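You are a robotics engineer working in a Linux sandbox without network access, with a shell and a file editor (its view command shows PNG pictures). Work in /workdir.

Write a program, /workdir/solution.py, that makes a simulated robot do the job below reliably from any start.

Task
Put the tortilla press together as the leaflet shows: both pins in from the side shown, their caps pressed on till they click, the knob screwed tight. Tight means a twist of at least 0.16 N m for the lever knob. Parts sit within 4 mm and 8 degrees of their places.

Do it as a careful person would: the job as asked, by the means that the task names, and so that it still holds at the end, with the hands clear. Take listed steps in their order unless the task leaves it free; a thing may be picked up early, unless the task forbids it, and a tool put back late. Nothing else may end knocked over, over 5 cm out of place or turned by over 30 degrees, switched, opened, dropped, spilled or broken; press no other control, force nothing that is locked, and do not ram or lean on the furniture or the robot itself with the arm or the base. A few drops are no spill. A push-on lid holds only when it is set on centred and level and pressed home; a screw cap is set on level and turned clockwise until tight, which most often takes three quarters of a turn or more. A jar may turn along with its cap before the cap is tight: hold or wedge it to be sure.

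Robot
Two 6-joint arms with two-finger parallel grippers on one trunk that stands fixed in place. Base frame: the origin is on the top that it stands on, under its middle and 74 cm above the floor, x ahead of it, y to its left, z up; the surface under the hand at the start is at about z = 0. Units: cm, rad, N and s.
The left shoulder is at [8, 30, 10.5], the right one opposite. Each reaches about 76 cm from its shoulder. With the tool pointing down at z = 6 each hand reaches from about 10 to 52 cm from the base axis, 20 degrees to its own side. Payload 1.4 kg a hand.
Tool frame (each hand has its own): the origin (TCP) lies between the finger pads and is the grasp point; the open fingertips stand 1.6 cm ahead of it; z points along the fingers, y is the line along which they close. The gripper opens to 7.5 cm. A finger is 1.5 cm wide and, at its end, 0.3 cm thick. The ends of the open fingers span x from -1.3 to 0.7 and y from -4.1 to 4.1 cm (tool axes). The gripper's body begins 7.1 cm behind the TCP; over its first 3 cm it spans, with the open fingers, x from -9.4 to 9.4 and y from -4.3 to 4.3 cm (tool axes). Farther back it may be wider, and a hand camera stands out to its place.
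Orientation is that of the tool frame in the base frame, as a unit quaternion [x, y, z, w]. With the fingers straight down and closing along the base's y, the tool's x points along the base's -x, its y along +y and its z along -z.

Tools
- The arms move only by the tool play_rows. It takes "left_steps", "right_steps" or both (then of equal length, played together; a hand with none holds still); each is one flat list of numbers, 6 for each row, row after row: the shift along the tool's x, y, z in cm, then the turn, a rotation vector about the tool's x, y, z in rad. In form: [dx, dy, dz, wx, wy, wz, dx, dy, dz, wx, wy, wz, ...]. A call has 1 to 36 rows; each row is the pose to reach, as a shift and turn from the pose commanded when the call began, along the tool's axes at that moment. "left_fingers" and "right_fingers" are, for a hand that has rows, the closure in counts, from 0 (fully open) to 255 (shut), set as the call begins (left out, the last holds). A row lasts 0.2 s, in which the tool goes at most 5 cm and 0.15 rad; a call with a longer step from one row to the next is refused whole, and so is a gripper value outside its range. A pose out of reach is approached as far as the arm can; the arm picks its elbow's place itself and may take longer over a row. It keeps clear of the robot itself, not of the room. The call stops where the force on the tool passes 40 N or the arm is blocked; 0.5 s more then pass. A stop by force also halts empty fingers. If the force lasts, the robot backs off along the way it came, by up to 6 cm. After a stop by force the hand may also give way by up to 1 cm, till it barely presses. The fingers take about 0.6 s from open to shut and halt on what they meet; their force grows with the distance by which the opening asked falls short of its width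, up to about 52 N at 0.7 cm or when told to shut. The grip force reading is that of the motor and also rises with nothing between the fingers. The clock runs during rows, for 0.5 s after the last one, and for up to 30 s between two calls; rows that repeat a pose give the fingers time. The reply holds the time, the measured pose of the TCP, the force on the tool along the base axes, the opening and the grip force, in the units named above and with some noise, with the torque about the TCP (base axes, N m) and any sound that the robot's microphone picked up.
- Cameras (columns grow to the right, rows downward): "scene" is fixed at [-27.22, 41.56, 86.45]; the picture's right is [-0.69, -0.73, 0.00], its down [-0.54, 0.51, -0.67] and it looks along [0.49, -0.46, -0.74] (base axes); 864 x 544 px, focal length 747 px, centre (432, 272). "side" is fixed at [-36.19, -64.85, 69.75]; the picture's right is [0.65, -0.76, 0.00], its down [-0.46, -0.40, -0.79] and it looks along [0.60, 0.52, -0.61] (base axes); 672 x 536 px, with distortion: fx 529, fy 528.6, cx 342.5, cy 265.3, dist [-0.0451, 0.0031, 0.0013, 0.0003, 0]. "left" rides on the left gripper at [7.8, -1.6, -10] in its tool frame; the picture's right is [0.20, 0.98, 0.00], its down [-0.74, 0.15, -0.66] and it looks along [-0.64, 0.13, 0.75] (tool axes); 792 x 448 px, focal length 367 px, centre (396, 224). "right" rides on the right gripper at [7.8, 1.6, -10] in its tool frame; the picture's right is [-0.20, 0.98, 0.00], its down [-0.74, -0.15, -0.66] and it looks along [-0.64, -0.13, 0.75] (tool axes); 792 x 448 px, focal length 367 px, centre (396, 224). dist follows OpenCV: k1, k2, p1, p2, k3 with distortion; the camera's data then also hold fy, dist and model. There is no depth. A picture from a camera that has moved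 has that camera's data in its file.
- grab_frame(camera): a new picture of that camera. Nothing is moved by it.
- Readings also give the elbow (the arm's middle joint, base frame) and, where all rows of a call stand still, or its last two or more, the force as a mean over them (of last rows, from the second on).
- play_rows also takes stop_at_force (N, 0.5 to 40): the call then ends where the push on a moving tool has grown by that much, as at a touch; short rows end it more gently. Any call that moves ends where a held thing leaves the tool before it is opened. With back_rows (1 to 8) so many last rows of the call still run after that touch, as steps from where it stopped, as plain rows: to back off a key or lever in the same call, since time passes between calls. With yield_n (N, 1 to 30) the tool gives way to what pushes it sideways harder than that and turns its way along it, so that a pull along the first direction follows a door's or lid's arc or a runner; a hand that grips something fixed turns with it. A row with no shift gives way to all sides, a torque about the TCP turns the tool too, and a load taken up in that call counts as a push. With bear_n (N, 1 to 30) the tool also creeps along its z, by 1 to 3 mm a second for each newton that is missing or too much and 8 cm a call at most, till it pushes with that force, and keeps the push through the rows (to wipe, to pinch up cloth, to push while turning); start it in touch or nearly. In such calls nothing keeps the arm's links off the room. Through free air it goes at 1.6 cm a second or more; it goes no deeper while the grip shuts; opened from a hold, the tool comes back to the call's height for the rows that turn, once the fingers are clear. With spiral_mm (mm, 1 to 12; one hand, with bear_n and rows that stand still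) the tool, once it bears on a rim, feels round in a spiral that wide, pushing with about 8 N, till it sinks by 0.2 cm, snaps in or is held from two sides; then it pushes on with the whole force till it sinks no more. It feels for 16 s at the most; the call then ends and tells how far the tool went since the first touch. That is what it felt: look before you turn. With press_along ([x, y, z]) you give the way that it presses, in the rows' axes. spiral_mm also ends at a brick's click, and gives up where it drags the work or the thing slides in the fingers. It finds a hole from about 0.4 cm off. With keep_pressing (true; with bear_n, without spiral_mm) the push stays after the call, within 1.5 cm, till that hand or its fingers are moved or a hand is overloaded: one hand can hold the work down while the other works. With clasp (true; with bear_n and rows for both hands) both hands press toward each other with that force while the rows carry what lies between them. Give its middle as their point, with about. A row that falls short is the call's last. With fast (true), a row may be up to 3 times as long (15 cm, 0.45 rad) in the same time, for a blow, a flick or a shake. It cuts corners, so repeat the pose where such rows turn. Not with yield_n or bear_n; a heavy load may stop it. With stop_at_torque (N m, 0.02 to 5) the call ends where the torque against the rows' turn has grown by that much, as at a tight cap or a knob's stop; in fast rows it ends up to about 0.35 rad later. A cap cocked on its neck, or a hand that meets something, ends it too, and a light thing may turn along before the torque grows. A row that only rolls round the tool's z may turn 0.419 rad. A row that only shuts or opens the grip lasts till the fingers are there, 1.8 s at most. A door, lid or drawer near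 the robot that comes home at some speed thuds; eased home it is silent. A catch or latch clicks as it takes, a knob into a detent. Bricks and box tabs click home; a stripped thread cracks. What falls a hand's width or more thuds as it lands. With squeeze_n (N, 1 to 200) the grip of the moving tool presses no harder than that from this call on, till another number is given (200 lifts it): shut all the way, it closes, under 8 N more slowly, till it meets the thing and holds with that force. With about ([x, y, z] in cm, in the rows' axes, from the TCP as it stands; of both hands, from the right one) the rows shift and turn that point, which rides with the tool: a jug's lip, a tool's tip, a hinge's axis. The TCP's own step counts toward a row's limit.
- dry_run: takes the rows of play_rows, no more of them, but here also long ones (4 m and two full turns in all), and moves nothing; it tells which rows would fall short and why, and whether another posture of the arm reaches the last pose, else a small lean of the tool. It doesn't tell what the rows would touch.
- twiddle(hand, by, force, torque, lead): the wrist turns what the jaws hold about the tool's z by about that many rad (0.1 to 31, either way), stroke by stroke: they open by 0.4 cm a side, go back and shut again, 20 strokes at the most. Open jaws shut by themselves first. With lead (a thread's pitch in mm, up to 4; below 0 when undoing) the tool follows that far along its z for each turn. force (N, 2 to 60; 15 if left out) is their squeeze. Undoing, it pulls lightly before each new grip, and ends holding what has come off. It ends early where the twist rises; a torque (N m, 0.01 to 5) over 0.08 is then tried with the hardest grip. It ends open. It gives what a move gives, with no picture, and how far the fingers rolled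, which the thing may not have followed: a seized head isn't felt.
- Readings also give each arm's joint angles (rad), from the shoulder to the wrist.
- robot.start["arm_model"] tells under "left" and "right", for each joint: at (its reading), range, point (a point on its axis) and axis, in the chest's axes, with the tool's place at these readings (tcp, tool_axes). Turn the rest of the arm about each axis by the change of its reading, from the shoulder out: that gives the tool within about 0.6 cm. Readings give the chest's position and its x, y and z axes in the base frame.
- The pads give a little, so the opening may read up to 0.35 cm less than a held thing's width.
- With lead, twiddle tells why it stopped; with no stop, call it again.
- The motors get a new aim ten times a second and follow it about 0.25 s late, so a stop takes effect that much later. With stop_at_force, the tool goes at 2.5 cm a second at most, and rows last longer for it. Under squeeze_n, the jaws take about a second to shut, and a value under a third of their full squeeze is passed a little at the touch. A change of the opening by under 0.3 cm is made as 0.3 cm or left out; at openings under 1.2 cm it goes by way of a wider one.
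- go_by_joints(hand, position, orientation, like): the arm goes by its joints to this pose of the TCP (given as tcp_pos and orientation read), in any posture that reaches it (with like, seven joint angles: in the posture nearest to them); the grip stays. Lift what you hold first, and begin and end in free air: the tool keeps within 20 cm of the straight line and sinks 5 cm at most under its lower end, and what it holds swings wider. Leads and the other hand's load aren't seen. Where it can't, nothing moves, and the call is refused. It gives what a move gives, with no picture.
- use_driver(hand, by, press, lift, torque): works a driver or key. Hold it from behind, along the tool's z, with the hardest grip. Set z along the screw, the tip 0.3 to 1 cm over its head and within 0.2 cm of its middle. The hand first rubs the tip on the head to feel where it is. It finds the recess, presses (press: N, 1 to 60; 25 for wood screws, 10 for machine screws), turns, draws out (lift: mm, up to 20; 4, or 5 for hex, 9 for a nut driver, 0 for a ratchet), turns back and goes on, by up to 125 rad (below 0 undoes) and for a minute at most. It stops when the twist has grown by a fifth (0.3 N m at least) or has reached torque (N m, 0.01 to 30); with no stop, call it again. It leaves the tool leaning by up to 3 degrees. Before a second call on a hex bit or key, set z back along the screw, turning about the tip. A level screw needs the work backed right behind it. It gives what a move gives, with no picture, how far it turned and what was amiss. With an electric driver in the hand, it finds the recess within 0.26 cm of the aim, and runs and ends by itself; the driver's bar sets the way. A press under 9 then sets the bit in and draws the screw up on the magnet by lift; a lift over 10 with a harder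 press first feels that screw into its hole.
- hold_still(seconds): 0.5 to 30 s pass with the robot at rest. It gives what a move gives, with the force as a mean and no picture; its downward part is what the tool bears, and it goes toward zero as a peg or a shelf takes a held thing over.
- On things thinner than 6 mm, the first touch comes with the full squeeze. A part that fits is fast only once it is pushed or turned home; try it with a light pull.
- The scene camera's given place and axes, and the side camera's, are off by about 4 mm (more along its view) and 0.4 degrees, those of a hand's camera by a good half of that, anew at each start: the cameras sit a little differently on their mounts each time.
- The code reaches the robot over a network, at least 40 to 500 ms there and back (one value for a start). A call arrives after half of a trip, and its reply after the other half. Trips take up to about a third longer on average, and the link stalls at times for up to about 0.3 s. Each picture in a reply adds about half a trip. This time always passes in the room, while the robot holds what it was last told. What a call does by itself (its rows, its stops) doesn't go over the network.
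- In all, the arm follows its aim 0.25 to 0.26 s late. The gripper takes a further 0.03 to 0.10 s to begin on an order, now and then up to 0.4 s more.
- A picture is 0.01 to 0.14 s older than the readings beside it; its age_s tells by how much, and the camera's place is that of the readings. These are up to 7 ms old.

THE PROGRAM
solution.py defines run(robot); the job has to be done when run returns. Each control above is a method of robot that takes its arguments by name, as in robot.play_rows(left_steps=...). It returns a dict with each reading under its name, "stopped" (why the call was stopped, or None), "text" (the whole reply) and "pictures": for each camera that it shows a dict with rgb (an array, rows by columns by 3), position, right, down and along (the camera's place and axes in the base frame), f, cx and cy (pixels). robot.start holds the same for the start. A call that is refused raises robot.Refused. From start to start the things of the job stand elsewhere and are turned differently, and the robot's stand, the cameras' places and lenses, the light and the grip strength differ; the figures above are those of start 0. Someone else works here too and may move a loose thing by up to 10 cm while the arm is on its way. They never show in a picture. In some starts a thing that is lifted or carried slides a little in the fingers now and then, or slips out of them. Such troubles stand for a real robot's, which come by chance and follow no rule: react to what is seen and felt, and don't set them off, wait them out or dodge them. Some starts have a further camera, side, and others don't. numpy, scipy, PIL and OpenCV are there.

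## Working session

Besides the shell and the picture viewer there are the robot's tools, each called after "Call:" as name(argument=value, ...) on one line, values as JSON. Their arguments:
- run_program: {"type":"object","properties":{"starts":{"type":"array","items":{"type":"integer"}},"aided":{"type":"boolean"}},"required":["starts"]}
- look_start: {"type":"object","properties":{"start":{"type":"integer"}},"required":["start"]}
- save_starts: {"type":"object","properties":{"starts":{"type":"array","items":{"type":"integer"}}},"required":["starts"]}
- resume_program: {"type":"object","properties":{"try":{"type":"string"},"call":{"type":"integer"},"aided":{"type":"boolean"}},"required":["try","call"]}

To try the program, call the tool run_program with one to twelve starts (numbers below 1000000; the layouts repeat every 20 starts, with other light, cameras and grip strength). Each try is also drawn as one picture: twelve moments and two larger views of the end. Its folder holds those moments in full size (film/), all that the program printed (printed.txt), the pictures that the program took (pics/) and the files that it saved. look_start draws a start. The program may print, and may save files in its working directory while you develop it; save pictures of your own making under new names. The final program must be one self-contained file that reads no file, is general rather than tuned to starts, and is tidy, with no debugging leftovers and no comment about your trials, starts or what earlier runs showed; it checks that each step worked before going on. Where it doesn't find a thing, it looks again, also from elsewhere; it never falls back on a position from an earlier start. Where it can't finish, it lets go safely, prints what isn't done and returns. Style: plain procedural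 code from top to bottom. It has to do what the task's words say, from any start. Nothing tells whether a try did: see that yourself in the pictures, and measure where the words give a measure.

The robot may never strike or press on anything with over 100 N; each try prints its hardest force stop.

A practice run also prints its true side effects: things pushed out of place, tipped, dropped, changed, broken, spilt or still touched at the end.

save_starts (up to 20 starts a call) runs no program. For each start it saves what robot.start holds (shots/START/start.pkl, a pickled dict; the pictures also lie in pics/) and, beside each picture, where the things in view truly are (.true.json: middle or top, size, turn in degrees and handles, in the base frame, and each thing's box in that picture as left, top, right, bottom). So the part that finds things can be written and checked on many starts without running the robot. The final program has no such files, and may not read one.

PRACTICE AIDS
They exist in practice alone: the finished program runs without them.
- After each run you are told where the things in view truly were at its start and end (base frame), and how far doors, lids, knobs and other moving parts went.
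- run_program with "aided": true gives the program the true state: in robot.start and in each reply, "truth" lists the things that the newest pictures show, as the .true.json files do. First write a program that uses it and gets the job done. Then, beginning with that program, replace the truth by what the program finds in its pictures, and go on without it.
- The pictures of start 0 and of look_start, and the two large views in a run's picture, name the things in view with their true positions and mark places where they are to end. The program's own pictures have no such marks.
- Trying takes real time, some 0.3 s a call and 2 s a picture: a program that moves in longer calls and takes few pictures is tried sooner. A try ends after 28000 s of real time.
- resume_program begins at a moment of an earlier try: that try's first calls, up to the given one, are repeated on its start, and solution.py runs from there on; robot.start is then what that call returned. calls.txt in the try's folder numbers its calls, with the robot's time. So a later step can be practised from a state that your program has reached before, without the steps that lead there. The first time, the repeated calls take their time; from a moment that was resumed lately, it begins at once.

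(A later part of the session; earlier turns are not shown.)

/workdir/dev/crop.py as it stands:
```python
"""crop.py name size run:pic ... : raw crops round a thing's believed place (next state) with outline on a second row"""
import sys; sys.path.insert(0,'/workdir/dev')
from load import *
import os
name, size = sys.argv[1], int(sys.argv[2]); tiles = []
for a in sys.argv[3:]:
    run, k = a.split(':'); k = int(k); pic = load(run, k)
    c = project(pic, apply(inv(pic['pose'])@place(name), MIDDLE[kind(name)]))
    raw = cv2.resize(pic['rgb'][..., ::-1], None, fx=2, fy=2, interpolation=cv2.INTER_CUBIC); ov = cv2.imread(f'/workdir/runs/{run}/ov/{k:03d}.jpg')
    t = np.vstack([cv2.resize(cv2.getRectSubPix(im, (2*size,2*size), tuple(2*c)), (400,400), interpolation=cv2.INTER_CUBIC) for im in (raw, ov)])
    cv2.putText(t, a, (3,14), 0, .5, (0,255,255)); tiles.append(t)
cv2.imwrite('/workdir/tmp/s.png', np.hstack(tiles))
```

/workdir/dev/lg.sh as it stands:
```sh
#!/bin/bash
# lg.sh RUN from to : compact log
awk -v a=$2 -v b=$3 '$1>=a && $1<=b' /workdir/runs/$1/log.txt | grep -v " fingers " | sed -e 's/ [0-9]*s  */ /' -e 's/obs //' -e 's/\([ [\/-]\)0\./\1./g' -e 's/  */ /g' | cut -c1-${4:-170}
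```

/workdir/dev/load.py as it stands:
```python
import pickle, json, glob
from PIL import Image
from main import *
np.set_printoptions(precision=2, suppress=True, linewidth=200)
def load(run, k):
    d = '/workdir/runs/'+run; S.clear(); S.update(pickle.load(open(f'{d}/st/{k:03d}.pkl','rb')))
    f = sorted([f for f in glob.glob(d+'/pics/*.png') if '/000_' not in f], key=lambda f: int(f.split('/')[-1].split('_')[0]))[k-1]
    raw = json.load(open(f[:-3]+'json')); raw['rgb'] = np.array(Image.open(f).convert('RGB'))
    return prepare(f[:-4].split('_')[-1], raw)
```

```bash
cd /workdir; export OMP_NUM_THREADS=1; grep " cap \[" runs/007_start22/log.txt | cut -d' ' -f4-9 | head -34 | paste - - ; dev/lg.sh 007_start33 149 160; python3 dev/crop.py 'cap 1' 110 007_start22:59 007_start22:60 007_start22:61 007_start22:62 007_start19:55; cp tmp/s.png tmp/s1.png; python3 dev/crop.py 'cap 1' 110 007_start19:52 007_start19:56 007_start33:60 007_start33:61 007_start33:62
```

```text
[0.00 0.00] [-0.25 -0.07 -0.42 0.06	[0.00 0.16] [-0.26 -0.04 -0.34 0.06
[-0.14 0.08] [-0.41 -0.08 -0.37 0.05	[-0.14 -0.08] [-0.66 -0.12 -0.56 0.06
[-0.00 -0.16] [-0.29 -0.13 -0.75 0.06	[0.14 -0.08] [-0.22 -0.04 -0.49 0.06
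[0.14 0.08] [-0.23 -0.04 -0.34 0.06	[0.00 0.32] [-0.41 -0.03 -0.11 0.06
[-0.19 0.26] [-0.46 -0.01 -0.22 0.06	[-0.30 0.10] [-0.57 -0.03 -0.33 0.06
[-0.30 -0.10] [-0.68 -0.10 -0.57 0.05	[-0.19 -0.26] [-0.54 -0.14 -0.75 0.05
[-0.00 -0.32] [-0.26 -0.51 -0.95 0.04	[0.19 -0.26] [-0.26 -0.28 -0.60 0.05
[0.30 -0.10] [0.03 -0.25 -0.46 0.05	[0.30 0.10] [0.13 -0.28 -0.18 0.05
[0.19 0.26] [-0.12 -0.32 -0.02 0.05	[0.00 0.00] [-0.36 -0.27 0.01 0.05
[0.00 0.16] [-0.39 -0.18 -0.05 0.05	[-0.14 0.08] [-0.28 -0.11 -0.11 0.06
[-0.14 -0.08] [-0.27 -0.11 -0.31 0.05	[-0.00 -0.16] [-0.25 -0.15 -0.39 0.06
[0.14 -0.08] [-0.12 -0.19 -0.28 0.06	[0.14 0.08] [-0.10 -0.22 -0.10 0.06
[0.00 0.32] [-0.14 -0.21 0.32 0.05	[-0.19 0.26] [-0.53 -0.22 -0.13 0.05
[-0.30 0.10] [-0.66 -0.16 -0.20 0.06	[-0.30 -0.10] [-0.79 -0.17 -0.59 0.06
[-0.19 -0.26] [-0.58 -0.14 -0.69 0.06	[-0.00 -0.32] [-0.20 -0.26 -0.58 0.05
[0.19 -0.26] [0.66 -0.43 -0.32 0.05	[0.30 -0.10] [0.43 -0.28 -0.30 0.05
[0.30 0.10] [0.04 -0.21 -0.30 0.06	[0.19 0.26] [-0.18 -0.18 -0.04 0.06
149 grasp left cap 1 [.02 -.04 .04] [.11 .53 .13] gap 1.66 53.90
151 p54 l cap 1 .56/.53 sur 3 d .10 4.5 r 14 err[.47 .00 -.01]
160 p55 l cap 1 .77/.77 sur 2 d .42 .7 r 17 err[.56 .36 -.03]
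```

View /workdir/tmp/s1.png

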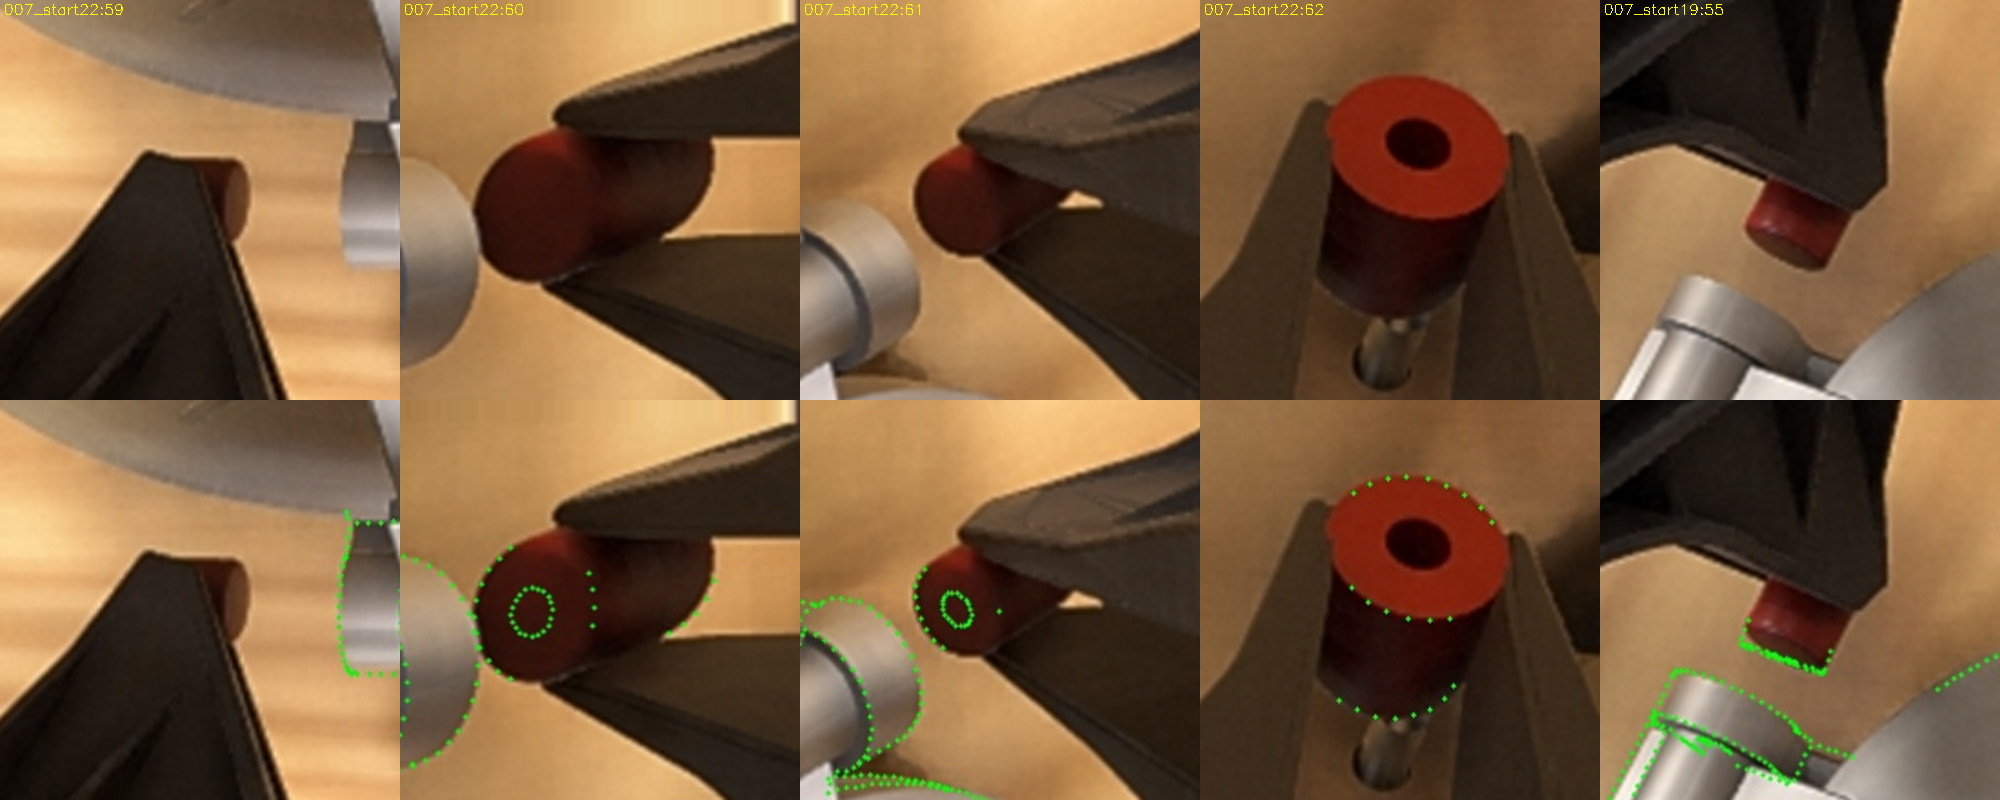

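View /workdir/tmp/s.png

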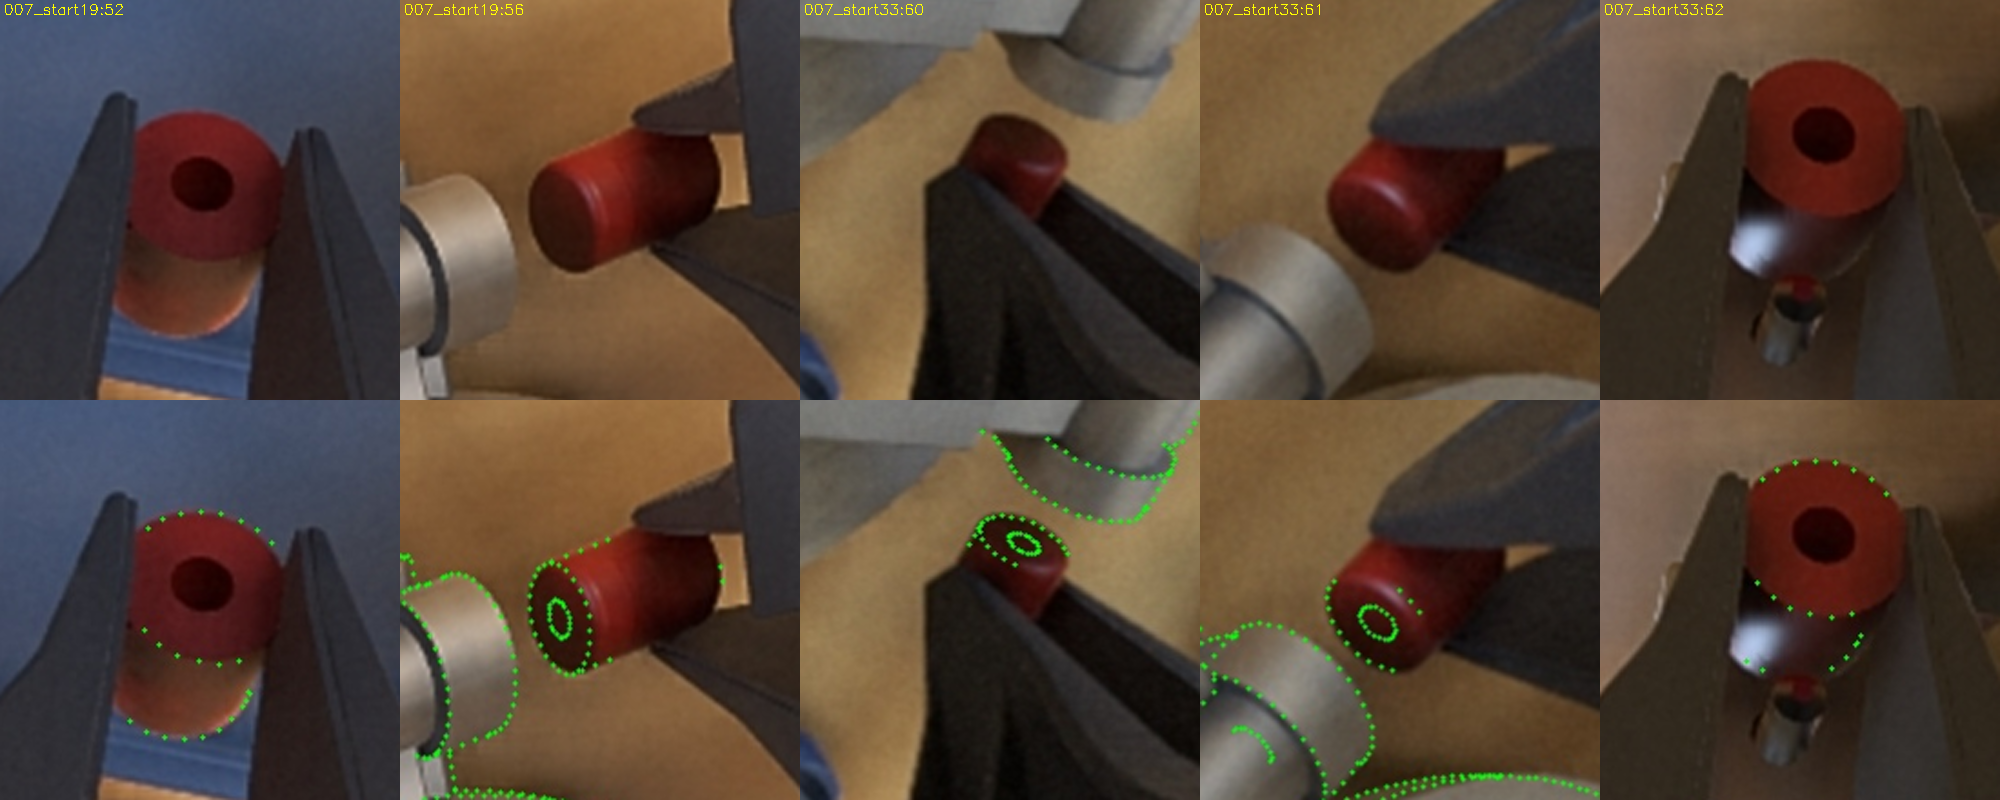

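```bash
cd /workdir; ls; wc -l src/*; cat src/a_geometry.py src/b_state.py
```

```text
build.py
dev
pics
runs
shots
solution.py
src
start0
tmp
  269 src/a_geometry.py
  211 src/b_state.py
  397 src/c_vision.py
  351 src/d_motion.py
  232 src/e_handling.py
  339 src/f_steps.py
   42 src/z_run.py
 1841 total
"""Put the tortilla press together in the leaflet's order: plate, pin, cap, lever, pin, cap, knob.

Every part has a solid model whose edges are fitted to the hand cameras' pictures. One Kalman filter
turns these fits into the parts' places and the errors of the arms' readings. While one hand fits a
part, the other one watches. Lengths are in cm, angles in degrees unless they are joint angles.
"""
import itertools

import cv2
import numpy as np
from numpy.linalg import inv, norm
from scipy.spatial import ConvexHull
from scipy.spatial.transform import Rotation

HANDS = ('left', 'right')
OTHER = {'left': 'right', 'right': 'left'}
SIDE = {'left': 1, 'right': -1}
S = {}  # what is known: the robot, its last reply, the arms, the trays, the things and the filter


# ---------------------------------------------------------------- poses

def unit(v):
    v = np.asarray(v, float)
    return v / np.maximum(norm(v, axis=-1, keepdims=True), 1e-12)


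def rotm(w):
    return cv2.Rodrigues(np.array(w, float))[0]


def rotv(R):
    return Rotation.from_matrix(R).as_rotvec()


def frame(p=(0, 0, 0), R=np.eye(3)):
    T = np.eye(4)
    T[:3, :3], T[:3, 3] = R, p
    return T


def shift(x=0., y=0., z=0.):
    return frame((x, y, z))


def turn(x=0., y=0., z=0.):
    return frame(R=rotm(np.radians([x, y, z])))


def apply(T, p):
    return np.asarray(p, float) @ np.swapaxes(T[..., :3, :3], -1, -2) + (T[:3, 3] if T.ndim == 2 else T[:, None, :3, 3])


def diff(A, B):
    """Shift and rotation vector that lead from pose A to pose B, in the outer axes."""
    return np.concatenate([B[:3, 3] - A[:3, 3], rotv(B[:3, :3] @ A[:3, :3].T)])


def moved(T, d):
    return frame(T[:3, 3] + d[:3], rotm(d[3:]) @ T[:3, :3])


def wrap(angle):
    return (angle + 180) % 360 - 180


def heading(T):
    return np.degrees(np.arctan2(T[1, 0], T[0, 0]))


def level(T):
    return frame(T[:3, 3]) @ turn(z=heading(T))


def angle_between(a, b):
    return np.degrees(np.arccos(np.clip(unit(a) @ unit(b), -1, 1)))


def spread(axes, shifts, turns):
    """Covariance of a pose that is uncertain along and about the given axes."""
    A = np.zeros((6, 6))
    A[:3, :3], A[3:, 3:] = axes * shifts, axes * np.radians(turns)
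    return A @ A.T


# ---------------------------------------------------------------- solid models
# An edge row holds a point, the edge's direction, the two faces' normals and a weight.

EDGE_STEP = 0.2


def hull(corners, weight=1.):
    corners = np.array(corners, float)
    shell = ConvexHull(corners)
    sharp, rows = {}, []
    for face, (triangle, neighbours) in enumerate(zip(shell.simplices, shell.neighbors)):
        for k in range(3):
            n1, n2 = shell.equations[face, :3], shell.equations[neighbours[k], :3]
            if n1 @ n2 < 0.95:
                sharp[tuple(sorted(np.delete(triangle, k)))] = n1, n2
    for (i, j), (n1, n2) in sorted(sharp.items()):
        d = corners[j] - corners[i]
        n = int(norm(d) / EDGE_STEP + 0.5)
        rows += [[*(corners[i] + d * (k + 0.5) / n), *d / norm(d), *n1, *n2, weight] for k in range(n)]
    return dict(planes=np.unique(shell.equations.round(6), axis=0), edges=np.array(rows), sides=[])


def box(xs, ys, zs, weight=1.):
    return hull(list(itertools.product(xs, ys, zs)), weight)


def spokes(axis, n):
    u = unit(np.cross(axis, [0.3, 0.5, 0.81]))
    t = np.linspace(0, 2 * np.pi, n, endpoint=False)[:, None]
    return u * np.cos(t) + np.cross(axis, u) * np.sin(t)


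def circle(centre, axis, r, weight):
    d = spokes(axis, max(20, int(2 * np.pi * r / EDGE_STEP)))
    return np.c_[centre + r * d, np.cross(axis, d), d, np.tile(axis, (len(d), 1)), np.full(len(d), weight)]


def rod(p, q, r, r_end=None, rims=(1, 1), weight=1.):
    """A cylinder or cone from p to q; rims are the weights of its two end circles."""
    p, q, r_end = np.array(p, float), np.array(q, float), r_end or r
    axis, n = unit(q - p), 48 if r > 3 else 16
    d = spokes(axis, n)
    normals = unit(d + axis * (r - r_end) / norm(q - p))
    planes = np.r_[np.c_[normals, -((p + r * np.cos(np.pi / n) * d) * normals).sum(1)],
                   [np.r_[-axis, axis @ p], np.r_[axis, -axis @ q]]]
    edges = np.r_[circle(p, -axis, r, rims[0]), circle(q, axis, r_end, rims[1])]
    return dict(planes=planes, edges=edges[edges[:, 12] > 0], sides=[(p, q, r, r_end, weight)])


def bore(centre, axis, r=0.33, weight=2.):
    return dict(planes=None, edges=circle(np.array(centre, float), np.array(axis, float), r, weight), sides=[])


def model(*solids):
    """Join convex solids, leaving out the edges that are buried or lie flush in a face."""
    full = [s for s in solids if s['planes'] is not None]
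    planes = np.concatenate([s['planes'] for s in full])
    first = np.cumsum([0] + [len(s['planes']) for s in full[:-1]])
    edges = [s['edges'] for s in solids if s['planes'] is None]
    for k, solid in enumerate(full):
        e = solid['edges']
        filled = np.zeros(len(e), int)
        for a, b in ((1, -1), (-1, 1), (1, 1)):
            probes = e[:, :3] + 0.05 * (a * e[:, 6:9] + b * e[:, 9:12])
            depth = np.maximum.reduceat(probes @ planes[:, :3].T + planes[:, 3], first, 1)
            filled += (np.delete(depth, k, 1) < 0).any(1)
        edges.append(e[filled % 2 == 0])
    return dict(planes=planes.astype(np.float32), first=first, sides=[x for s in solids for x in s['sides']],
                edges=np.concatenate(edges)[:, [0, 1, 2, 3, 4, 5, 12]])


# Each part's x runs along it and its z is up. On the base, x leads from the low hinge to the tall one;
# the leaflet has the pins go in along +y.
LOW, TALL = (-10.21, 3.36), (10.455, 6.55)  # x and z of the hinge bores
LUG_IN, LUG_OUT = 1.65, 2.65                # the lugs' faces, from the middle
HEAD, PIN_TIP, CAP_HALF = 0.71, 7.39, 0.93  # from the middle of a pin's head and of a cap
STUD, BOSS_TOP, STUD_TOP = -22.15, 0.84, 1.98
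TRAY_HALF, TRAY_FLOOR = np.array([17.5, 14.]), 0.4


def base_model():
    solids = [rod((0, 0, 1.52), (0, 0, 2.29), 8.25, rims=(0.4, 0.6)),
              box((-11.8, -6), (-LUG_OUT, LUG_OUT), (1.27, 2.09)), box((6, 12), (-LUG_OUT, LUG_OUT), (1.27, 2.09)),
              box((9.345, 11.565), (-LUG_IN, LUG_IN), (2.09, 5.6)),
              box((-11.69, -11.24), (-LUG_IN, LUG_IN), (2.09, 3.51)),
              box((11.41, 11.87), (-LUG_IN, LUG_IN), (2.09, 6.7))]
    for (x, z), s in itertools.product((LOW, TALL), (1, -1)):
        solids += [rod((x, s * LUG_IN, z), (x, s * LUG_OUT, z), 1.25, rims=(1.5, 1.5)),
                   box((x - 1.11, x + 1.11), (s * LUG_IN, s * LUG_OUT), (2.09, z)),
                   bore((x, s * LUG_OUT, z), (0, 1, 0)), bore((x, s * LUG_IN, z), (0, 1, 0))]
    return model(*solids)


def plate_model():
    rib = [(x, y, z) for y in (-0.58, 0.58) for x, z in ((-7.1, 0.58), (7.1, 0.58), (-6.2, 3.3), (6.2, 3.3))]
    return model(rod((0, 0, 0), (0, 0, 0.58), 8.25, rims=(0.2, 0.8)), hull(rib, 0.7),
                 box((-10.2, -7), (-1.57, 1.57), (0.55, 1.22)),
                 rod((-10.2, -1.57, 1.05), (-10.2, 1.57, 1.05), 1., rims=(2, 2), weight=2),
                 *[bore((-10.2, y, 1.05), (0, 1, 0)) for y in (-1.57, 1.57)])


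def lever_model():
    return model(box((STUD, 0), (-0.7, 0.7), (-0.79, 0.79), 0.6),
                 rod((0, -1.56, 0), (0, 1.56, 0), 0.95, rims=(2, 2), weight=2),
                 rod((STUD, 0, -0.92), (STUD, 0, BOSS_TOP), 1.39, rims=(1.5, 1.5), weight=2),
                 rod((STUD, 0, BOSS_TOP), (STUD, 0, STUD_TOP), 0.3, rims=(0.5, 0.5)),
                 *[bore((0, y, 0), (0, 1, 0)) for y in (-1.56, 1.56)])


def pin_model():
    return model(rod((-HEAD, 0, 0), (HEAD, 0, 0), 0.85), rod((HEAD, 0, 0), (PIN_TIP - 0.1, 0, 0), 0.29, rims=(0.3, 0.5)))


def cap_model():
    return model(rod((-CAP_HALF, 0, 0), (CAP_HALF, 0, 0), 0.85), bore((CAP_HALF, 0, 0), (1, 0, 0), 0.29, 0.5))


def knob_model():
    return model(rod((0, 0, 0), (0, 0, 1.25), 1.3, rims=(1, 0)), rod((0, 0, 1.25), (0, 0, 1.73), 1.3, 1.8, rims=(0, 0)),
                 rod((0, 0, 1.73), (0, 0, 3.15), 1.8, rims=(0, 0)), bore((0, 0, 1.73), (0, 0, 1), 1.8, 0.5),
                 rod((0, 0, 3.15), (0, 0, 3.35), 1.8, 1.72, rims=(0, 0)), bore((0, 0, 3.35), (0, 0, 1), 1.72, 0.5),
                 rod((0, 0, 3.35), (0, 0, 3.8), 1.72, 0.6, rims=(0, 0)))


def finger_pieces(gap):
    """Corners of the convex pieces of both fingers, in the tool's axes."""
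    layers = [(1.6, -0.5, 0.6, 0, 0.3), (-1.22, -2.6, 0.78, 0, 0.64), (-5.5, -6.2, 0.82, 0.25, 2.36)]
    return [[(x, s * (gap / 2 + 0.04 + y), z) for z, x0, x1, y0, y1 in layers[k:k + 2] for x in (x0, x1) for y in (y0, y1)]
            for s in (1, -1) for k in (0, 1)]


MODELS = dict(base=base_model(), plate=plate_model(), lever=lever_model(), pin=pin_model(), cap=cap_model(),
              knob=knob_model())
PIN_HEAD = model(rod((-HEAD, 0, 0), (HEAD, 0, 0), 0.85))
OPEN_FINGERS = model(*[hull(piece) for piece in finger_pieces(7.5)])
THINGS = ('base', 'plate', 'lever', 'pin 1', 'pin 2', 'cap 1', 'cap 2', 'knob')
REST_HEIGHT = dict(base=0, plate=0, lever=0.95, pin=0.87, cap=0.85, knob=0)  # of the origin over what it lies on
WIDTH = dict(base=5.3, plate=1.16, lever=1.4, pin=1.7, cap=1.7, knob=3.6)  # where it is gripped
MIDDLE = dict(base=(0, 0, 2.3), plate=(0, 0, 0.6), lever=(-11, 0, 0), pin=(3, 0, 0), cap=(0, 0, 0), knob=(0, 0, 2))


def kind(name):
    return name.split()[0]


def hidden(shape, eye, points):
    """Which points the shape hides from the eye, both given in the shape's axes."""
    N = shape['planes']
    start = N[:, :3] @ eye.astype(np.float32) + N[:, 3] + np.float32(0.02)
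    slope = (points - eye).astype(np.float32) @ N[:, :3].T
    entering = slope < -1e-7
    t = -start / np.where(np.abs(slope) <= 1e-7, np.float32(1e-7), slope)
    enter = np.maximum.reduceat(np.where(entering, t, 0), shape['first'], 1)
    leave = np.minimum.reduceat(np.where(entering, 1, t), shape['first'], 1)
    return (np.maximum(enter, 0) < np.minimum(leave, 1)).any(1)


def distance_to(shape, points):
    """A lower bound on the distance of points from the shape."""
    return np.maximum.reduceat(points @ shape['planes'][:, :3].T + shape['planes'][:, 3], shape['first'], 1).min(1)


def outline(shape, eye):
    """The shape's edges and the contours of its round sides: rows of point, direction and weight."""
    rows = [shape['edges']]
    for p, q, r, r_end, weight in shape['sides']:
        length = norm(q - p)
        axis = (q - p) / length
        along = (eye - p) @ axis
        out = eye - p - along * axis
        c = (r + (r_end - r) * along / length) / norm(out)
        if abs(c) < 1:
            n = max(1, int(length / EDGE_STEP + 0.5))
            out = out / norm(out)
            across = np.sqrt(1 - c * c) * np.cross(axis, out)
            for d in (c * out + across, c * out - across):
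                a, b = p + r * d, q + r_end * d
                side = np.empty((n, 7))
                side[:, :3] = a + (b - a) * (np.arange(n)[:, None] + 0.5) / n
                side[:, 3:6], side[:, 6] = (b - a) / norm(b - a), weight
                rows.append(side)
    return np.concatenate(rows)


# ---------------------------------------------------------------- the arms

JOINTS = [0, 1, 3, 4, 5, 6]  # the third of the seven listed joints is fixed


def tool_reading(reply, hand):
    return frame(reply[hand + '_tcp_pos'], Rotation.from_quat(reply[hand + '_orientation']).as_matrix())


def camera_reading(pic):
    return frame(pic['position'], Rotation.from_matrix(np.c_[pic['right'], pic['down'], pic['along']]).as_matrix())


def chain(hand, q):
    """The tool's pose, and each joint's axis and a point on it, for one or many rows of joint angles."""
    arm = S[hand]
    angles = (np.asarray(q) - arm['at'])[..., None, None]
    turns = np.eye(4) + np.sin(angles) * arm['twist'] + (1 - np.cos(angles)) * (arm['twist'] @ arm['twist'])
    T = np.stack(list(itertools.accumulate(np.moveaxis(turns, -3, 0), np.matmul)), -3)
    axes, points = [(T[..., :3, :3] @ arm[key][..., None])[..., 0] for key in ('axis', 'point')]
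    return T[..., 5, :, :] @ arm['tool'], axes, points + T[..., :3, 3]


def solve_arm(hand, T, q=None):
    """Joint angles for a tool pose, and their least distance from a limit (negative: out of reach)."""
    arm = S[hand]
    if q is None:
        wrist = apply(T, (-4.4, 0, -16.5)) - arm['point'][0]
        q = np.array([np.arctan2(wrist[1], wrist[0]) * arm['axis'][0][2], 0.2, 1.7, 1.1, 1.57, 0.])
        F, axes, _ = chain(hand, q)
        q[5] = diff(F, T)[3:] @ axes[5]
    q = np.array(q, float)
    for _ in range(20):
        F, axes, points = chain(hand, q)
        error = diff(F, T)
        if np.abs(error).max() < 1e-4:
            q[5] = (q[5] + np.pi) % (2 * np.pi) - np.pi
            read = q - joint_errors(hand, q, S['x'])
            return q, min(*(read - arm['range'][:, 0]), *(arm['range'][:, 1] - read), q[2] - 0.7)
        J = np.hstack([np.cross(axes, F[:3, 3] - points), axes])
        step = np.linalg.solve(J @ J.T + 1e-6 * np.eye(6), J @ error)
        q += step / max(1, np.abs(step).max() / 0.4)
    return q, -1.


def gap(hand):
    return S['reply'][hand + '_finger_gap']


# ---------------------------------------------------------------- the filter
# Per arm: fixed joint offsets, sag of three joints, the camera's mount, and play that changes as the
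# joints move. Per thing: a correction to its pose on its parent (the table, a hand or another thing).

ARM_SIGMA = np.r_[np.radians([1.2, 1.5, 1.5, 2.5, 2.5, 3]), [6e-4] * 3, [0.2] * 3, np.radians([0.2] * 3),
                  np.radians([0.15, 0.2, 0.2, 0.3, 0.3, 0.3])]
ARM_SLOT = {'left': 0, 'right': 21}
OFFSETS, SAG, MOUNT, PLAY = np.arange(6), np.arange(6, 9), np.arange(9, 15), np.arange(15, 21)
SLOT = {name: 42 + 6 * k + np.arange(6) for k, name in enumerate(THINGS)}


def begin(robot):
    start = robot.start
    S.clear()
    S.update(robot=robot, reply=start, things={}, trays={}, clicked=False, cameras=list(start['pictures']),
             rng=np.random.default_rng(0), x=np.zeros(42 + 6 * len(THINGS)),
             P=np.diag(np.r_[ARM_SIGMA, ARM_SIGMA, np.zeros(6 * len(THINGS))] ** 2))
    chest = frame(start['chest position'], Rotation.from_matrix(np.array(start['chest axes']).T).as_matrix())
    for hand in HANDS:
        arm, tool = start['arm_model'][hand], tool_reading(start, hand)
        pic = start['pictures'].get(hand) or robot.grab_frame(camera=hand)['pictures'][hand]
        S[hand] = dict(at=np.array(arm['at'])[JOINTS], range=np.array(arm['range'])[JOINTS],
                       point=apply(chest, arm['point'])[JOINTS], axis=unit(arm['axis'])[JOINTS] @ chest[:3, :3].T,
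                       tool=chest @ frame(arm['tcp'], Rotation.from_matrix(np.array(arm['tool_axes']).T).as_matrix()),
                       camera=inv(tool) @ camera_reading(pic), command=tool, q=np.array(arm['at'])[JOINTS], ahead=[])
        S[hand]['twist'] = np.array([frame(np.cross(p, a), np.cross(np.eye(3), a)) - np.diag([0, 0, 0, 1])
                                     for a, p in zip(S[hand]['axis'], S[hand]['point'])])


def joint_errors(hand, q, x):
    """True minus read joint angles."""
    k = ARM_SLOT[hand]
    T, axes, points = chain(hand, q)
    reach = T[:3, 3] - points[1:4]
    errors = x[k + OFFSETS] + x[k + PLAY]
    errors[1:4] += x[k + SAG] * (axes[1:4, 1] * reach[:, 0] - axes[1:4, 0] * reach[:, 1] - [30, 25, 0])
    return errors


def true_joints(hand, x=None):
    return S[hand]['q'] + joint_errors(hand, S[hand]['q'], S['x'] if x is None else x)


def tool_pose(hand, x=None):
    """Where the tool truly is."""
    return chain(hand, true_joints(hand, x))[0]


def mount(hand, x=None):
    return moved(S[hand]['camera'], (S['x'] if x is None else x)[ARM_SLOT[hand] + MOUNT])


def as_read(hand, q):
    """The pose that is read when the joints truly are at q."""
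    return chain(hand, q - joint_errors(hand, q - joint_errors(hand, q, S['x']), S['x']))[0]


def note_joints(hand, reading):
    """Take in a new reading; the play that was learnt fades as the arm moves."""
    arm = S[hand]
    q = solve_arm(hand, reading, np.array(S['reply'][hand + '_joint angles'])[JOINTS])[0]
    change = np.abs(q - arm['q'])
    keep, k = np.exp(-(change + 0.3 * change.max()) / 0.5), ARM_SLOT[hand] + PLAY
    S['x'][k] *= keep
    S['P'][k, :] *= keep[:, None]
    S['P'][:, k] *= keep
    S['P'][k, k] += (1 - keep ** 2) * ARM_SIGMA[PLAY] ** 2
    arm['q'] = q


def parent(name):
    return S['things'][name][0] if name in S['things'] else None


def place(name, x=None):
    """The pose of a thing, a hand or the table."""
    x = S['x'] if x is None else x
    if name == 'table':
        return np.eye(4)
    if name in HANDS:
        return tool_pose(name, x)
    on, pose = S['things'][name]
    return place(on, x) @ moved(pose, x[SLOT[name]])


def relative(name, to):
    return inv(place(to)) @ place(name)


def believe(name, on, pose, shifts, turns):
    """Start afresh on a thing: its pose on its parent, uncertain along and about its own axes."""
    k = SLOT[name]
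    S['things'][name] = on, pose
    S['x'][k], S['P'][k, :], S['P'][:, k] = 0, 0, 0
    doubt(name, shifts, turns)


def doubt(name, shifts, turns):
    """Make a thing's pose less certain; it may have turned about its middle or about the fingers that hold it."""
    T = relative(name, parent(name))
    pivot = (0, 0, 0.7) if parent(name) in HANDS else apply(T, MIDDLE[kind(name)])
    A = np.eye(6)
    A[:3, 3:] = np.cross(np.eye(3), T[:3, 3] - pivot).T
    S['P'][np.ix_(SLOT[name], SLOT[name])] += A @ spread(T[:3, :3], shifts, turns) @ A.T


def predict(pose_of, slots):
    """A pose that depends on the filter's state, its derivative and its covariance."""
    T, J = pose_of(S['x']), np.zeros((6, len(S['x'])))
    for k in slots:
        x = S['x'].copy()
        x[k] += 1e-6
        J[:, k] = diff(T, pose_of(x)) / 1e-6
    return T, J, J @ S['P'] @ J.T + spread(np.eye(3), 0.012, 0.08)


def correct(pose_of, J, cov, fitted, fitted_cov):
    """Update the filter with a pose that was fitted under the prior cov."""
    K = S['P'] @ J.T @ inv(cov)
    before = pose_of(S['x'])
    step = K @ diff(before, fitted)
    S['x'] += step
    S['x'] += K @ diff(pose_of(S['x']), moved(before, J @ step))
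    P = S['P'] - K @ (cov - fitted_cov) @ K.T
    S['P'] = (P + P.T) / 2


def slots_of(name):
    if name == 'table':
        return []
    if name in HANDS:
        return list(ARM_SLOT[name] + np.arange(21))
    return list(SLOT[name]) + slots_of(parent(name))


def held_by(hand):
    return next((name for name in S['things'] if parent(name) == hand), None)


def floor_at(p):
    inside = any((np.abs(apply(inv(T), [p[0], p[1], 0])[:2]) < TRAY_HALF).all() for T in S['trays'].values())
    return TRAY_FLOOR if inside else 0.


FINGER_BALLS, HAND_BALLS, SHOULDER_BALLS = np.arange(6), np.arange(17), np.r_[18:25, 33, 34]


def body_balls(hand, q, opening):
    """Balls (x, y, z, radius) that cover the fingers, the hand and the arm, for one or many rows of joint angles."""
    T, _, joints = chain(hand, q)
    finger = (0, 0.15, 1, 0.65), (-0.6, 0.3, -0.6, 1.3), (-1.4, 0.7, -3, 2), (-1, 1.2, -5.6, 2), (-4.4, 1.2, -5.8, 2), (-7.6, 1.2, -6.8, 2)
    tool = np.array([(x, s * (opening / 2 + y), z, r) for x, y, z, r in finger for s in (1, -1)]
                    + [(8.7, -1.8 * SIDE[hand], -11.2, 2), (4, -SIDE[hand], -12.5, 1.5),
                       (-4.4, 0, -9.5, 4.8), (-4.4, 0, -13.5, 4.2), (-4.4, 0, -17.5, 3.5)])
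    e = np.eye(6)
    links = [e[k] + (e[k + 1] - e[k]) * t for k in (1, 2) for t in np.linspace(0.15, 1, 7)]
    centres = np.concatenate([apply(T, tool[:, :3]), np.array([e[4], *links, e[2], e[1], e[0]]) @ joints], -2)
    centres[..., 17, :] += 0.35 * (centres[..., 17, :] - centres[..., 16, :])
    radii = np.r_[tool[:, 3], 4.6, [4.3] * 14, 6, 5, 5]
    return np.concatenate([centres, np.broadcast_to(radii[:, None], centres[..., :1].shape)], -1)
```

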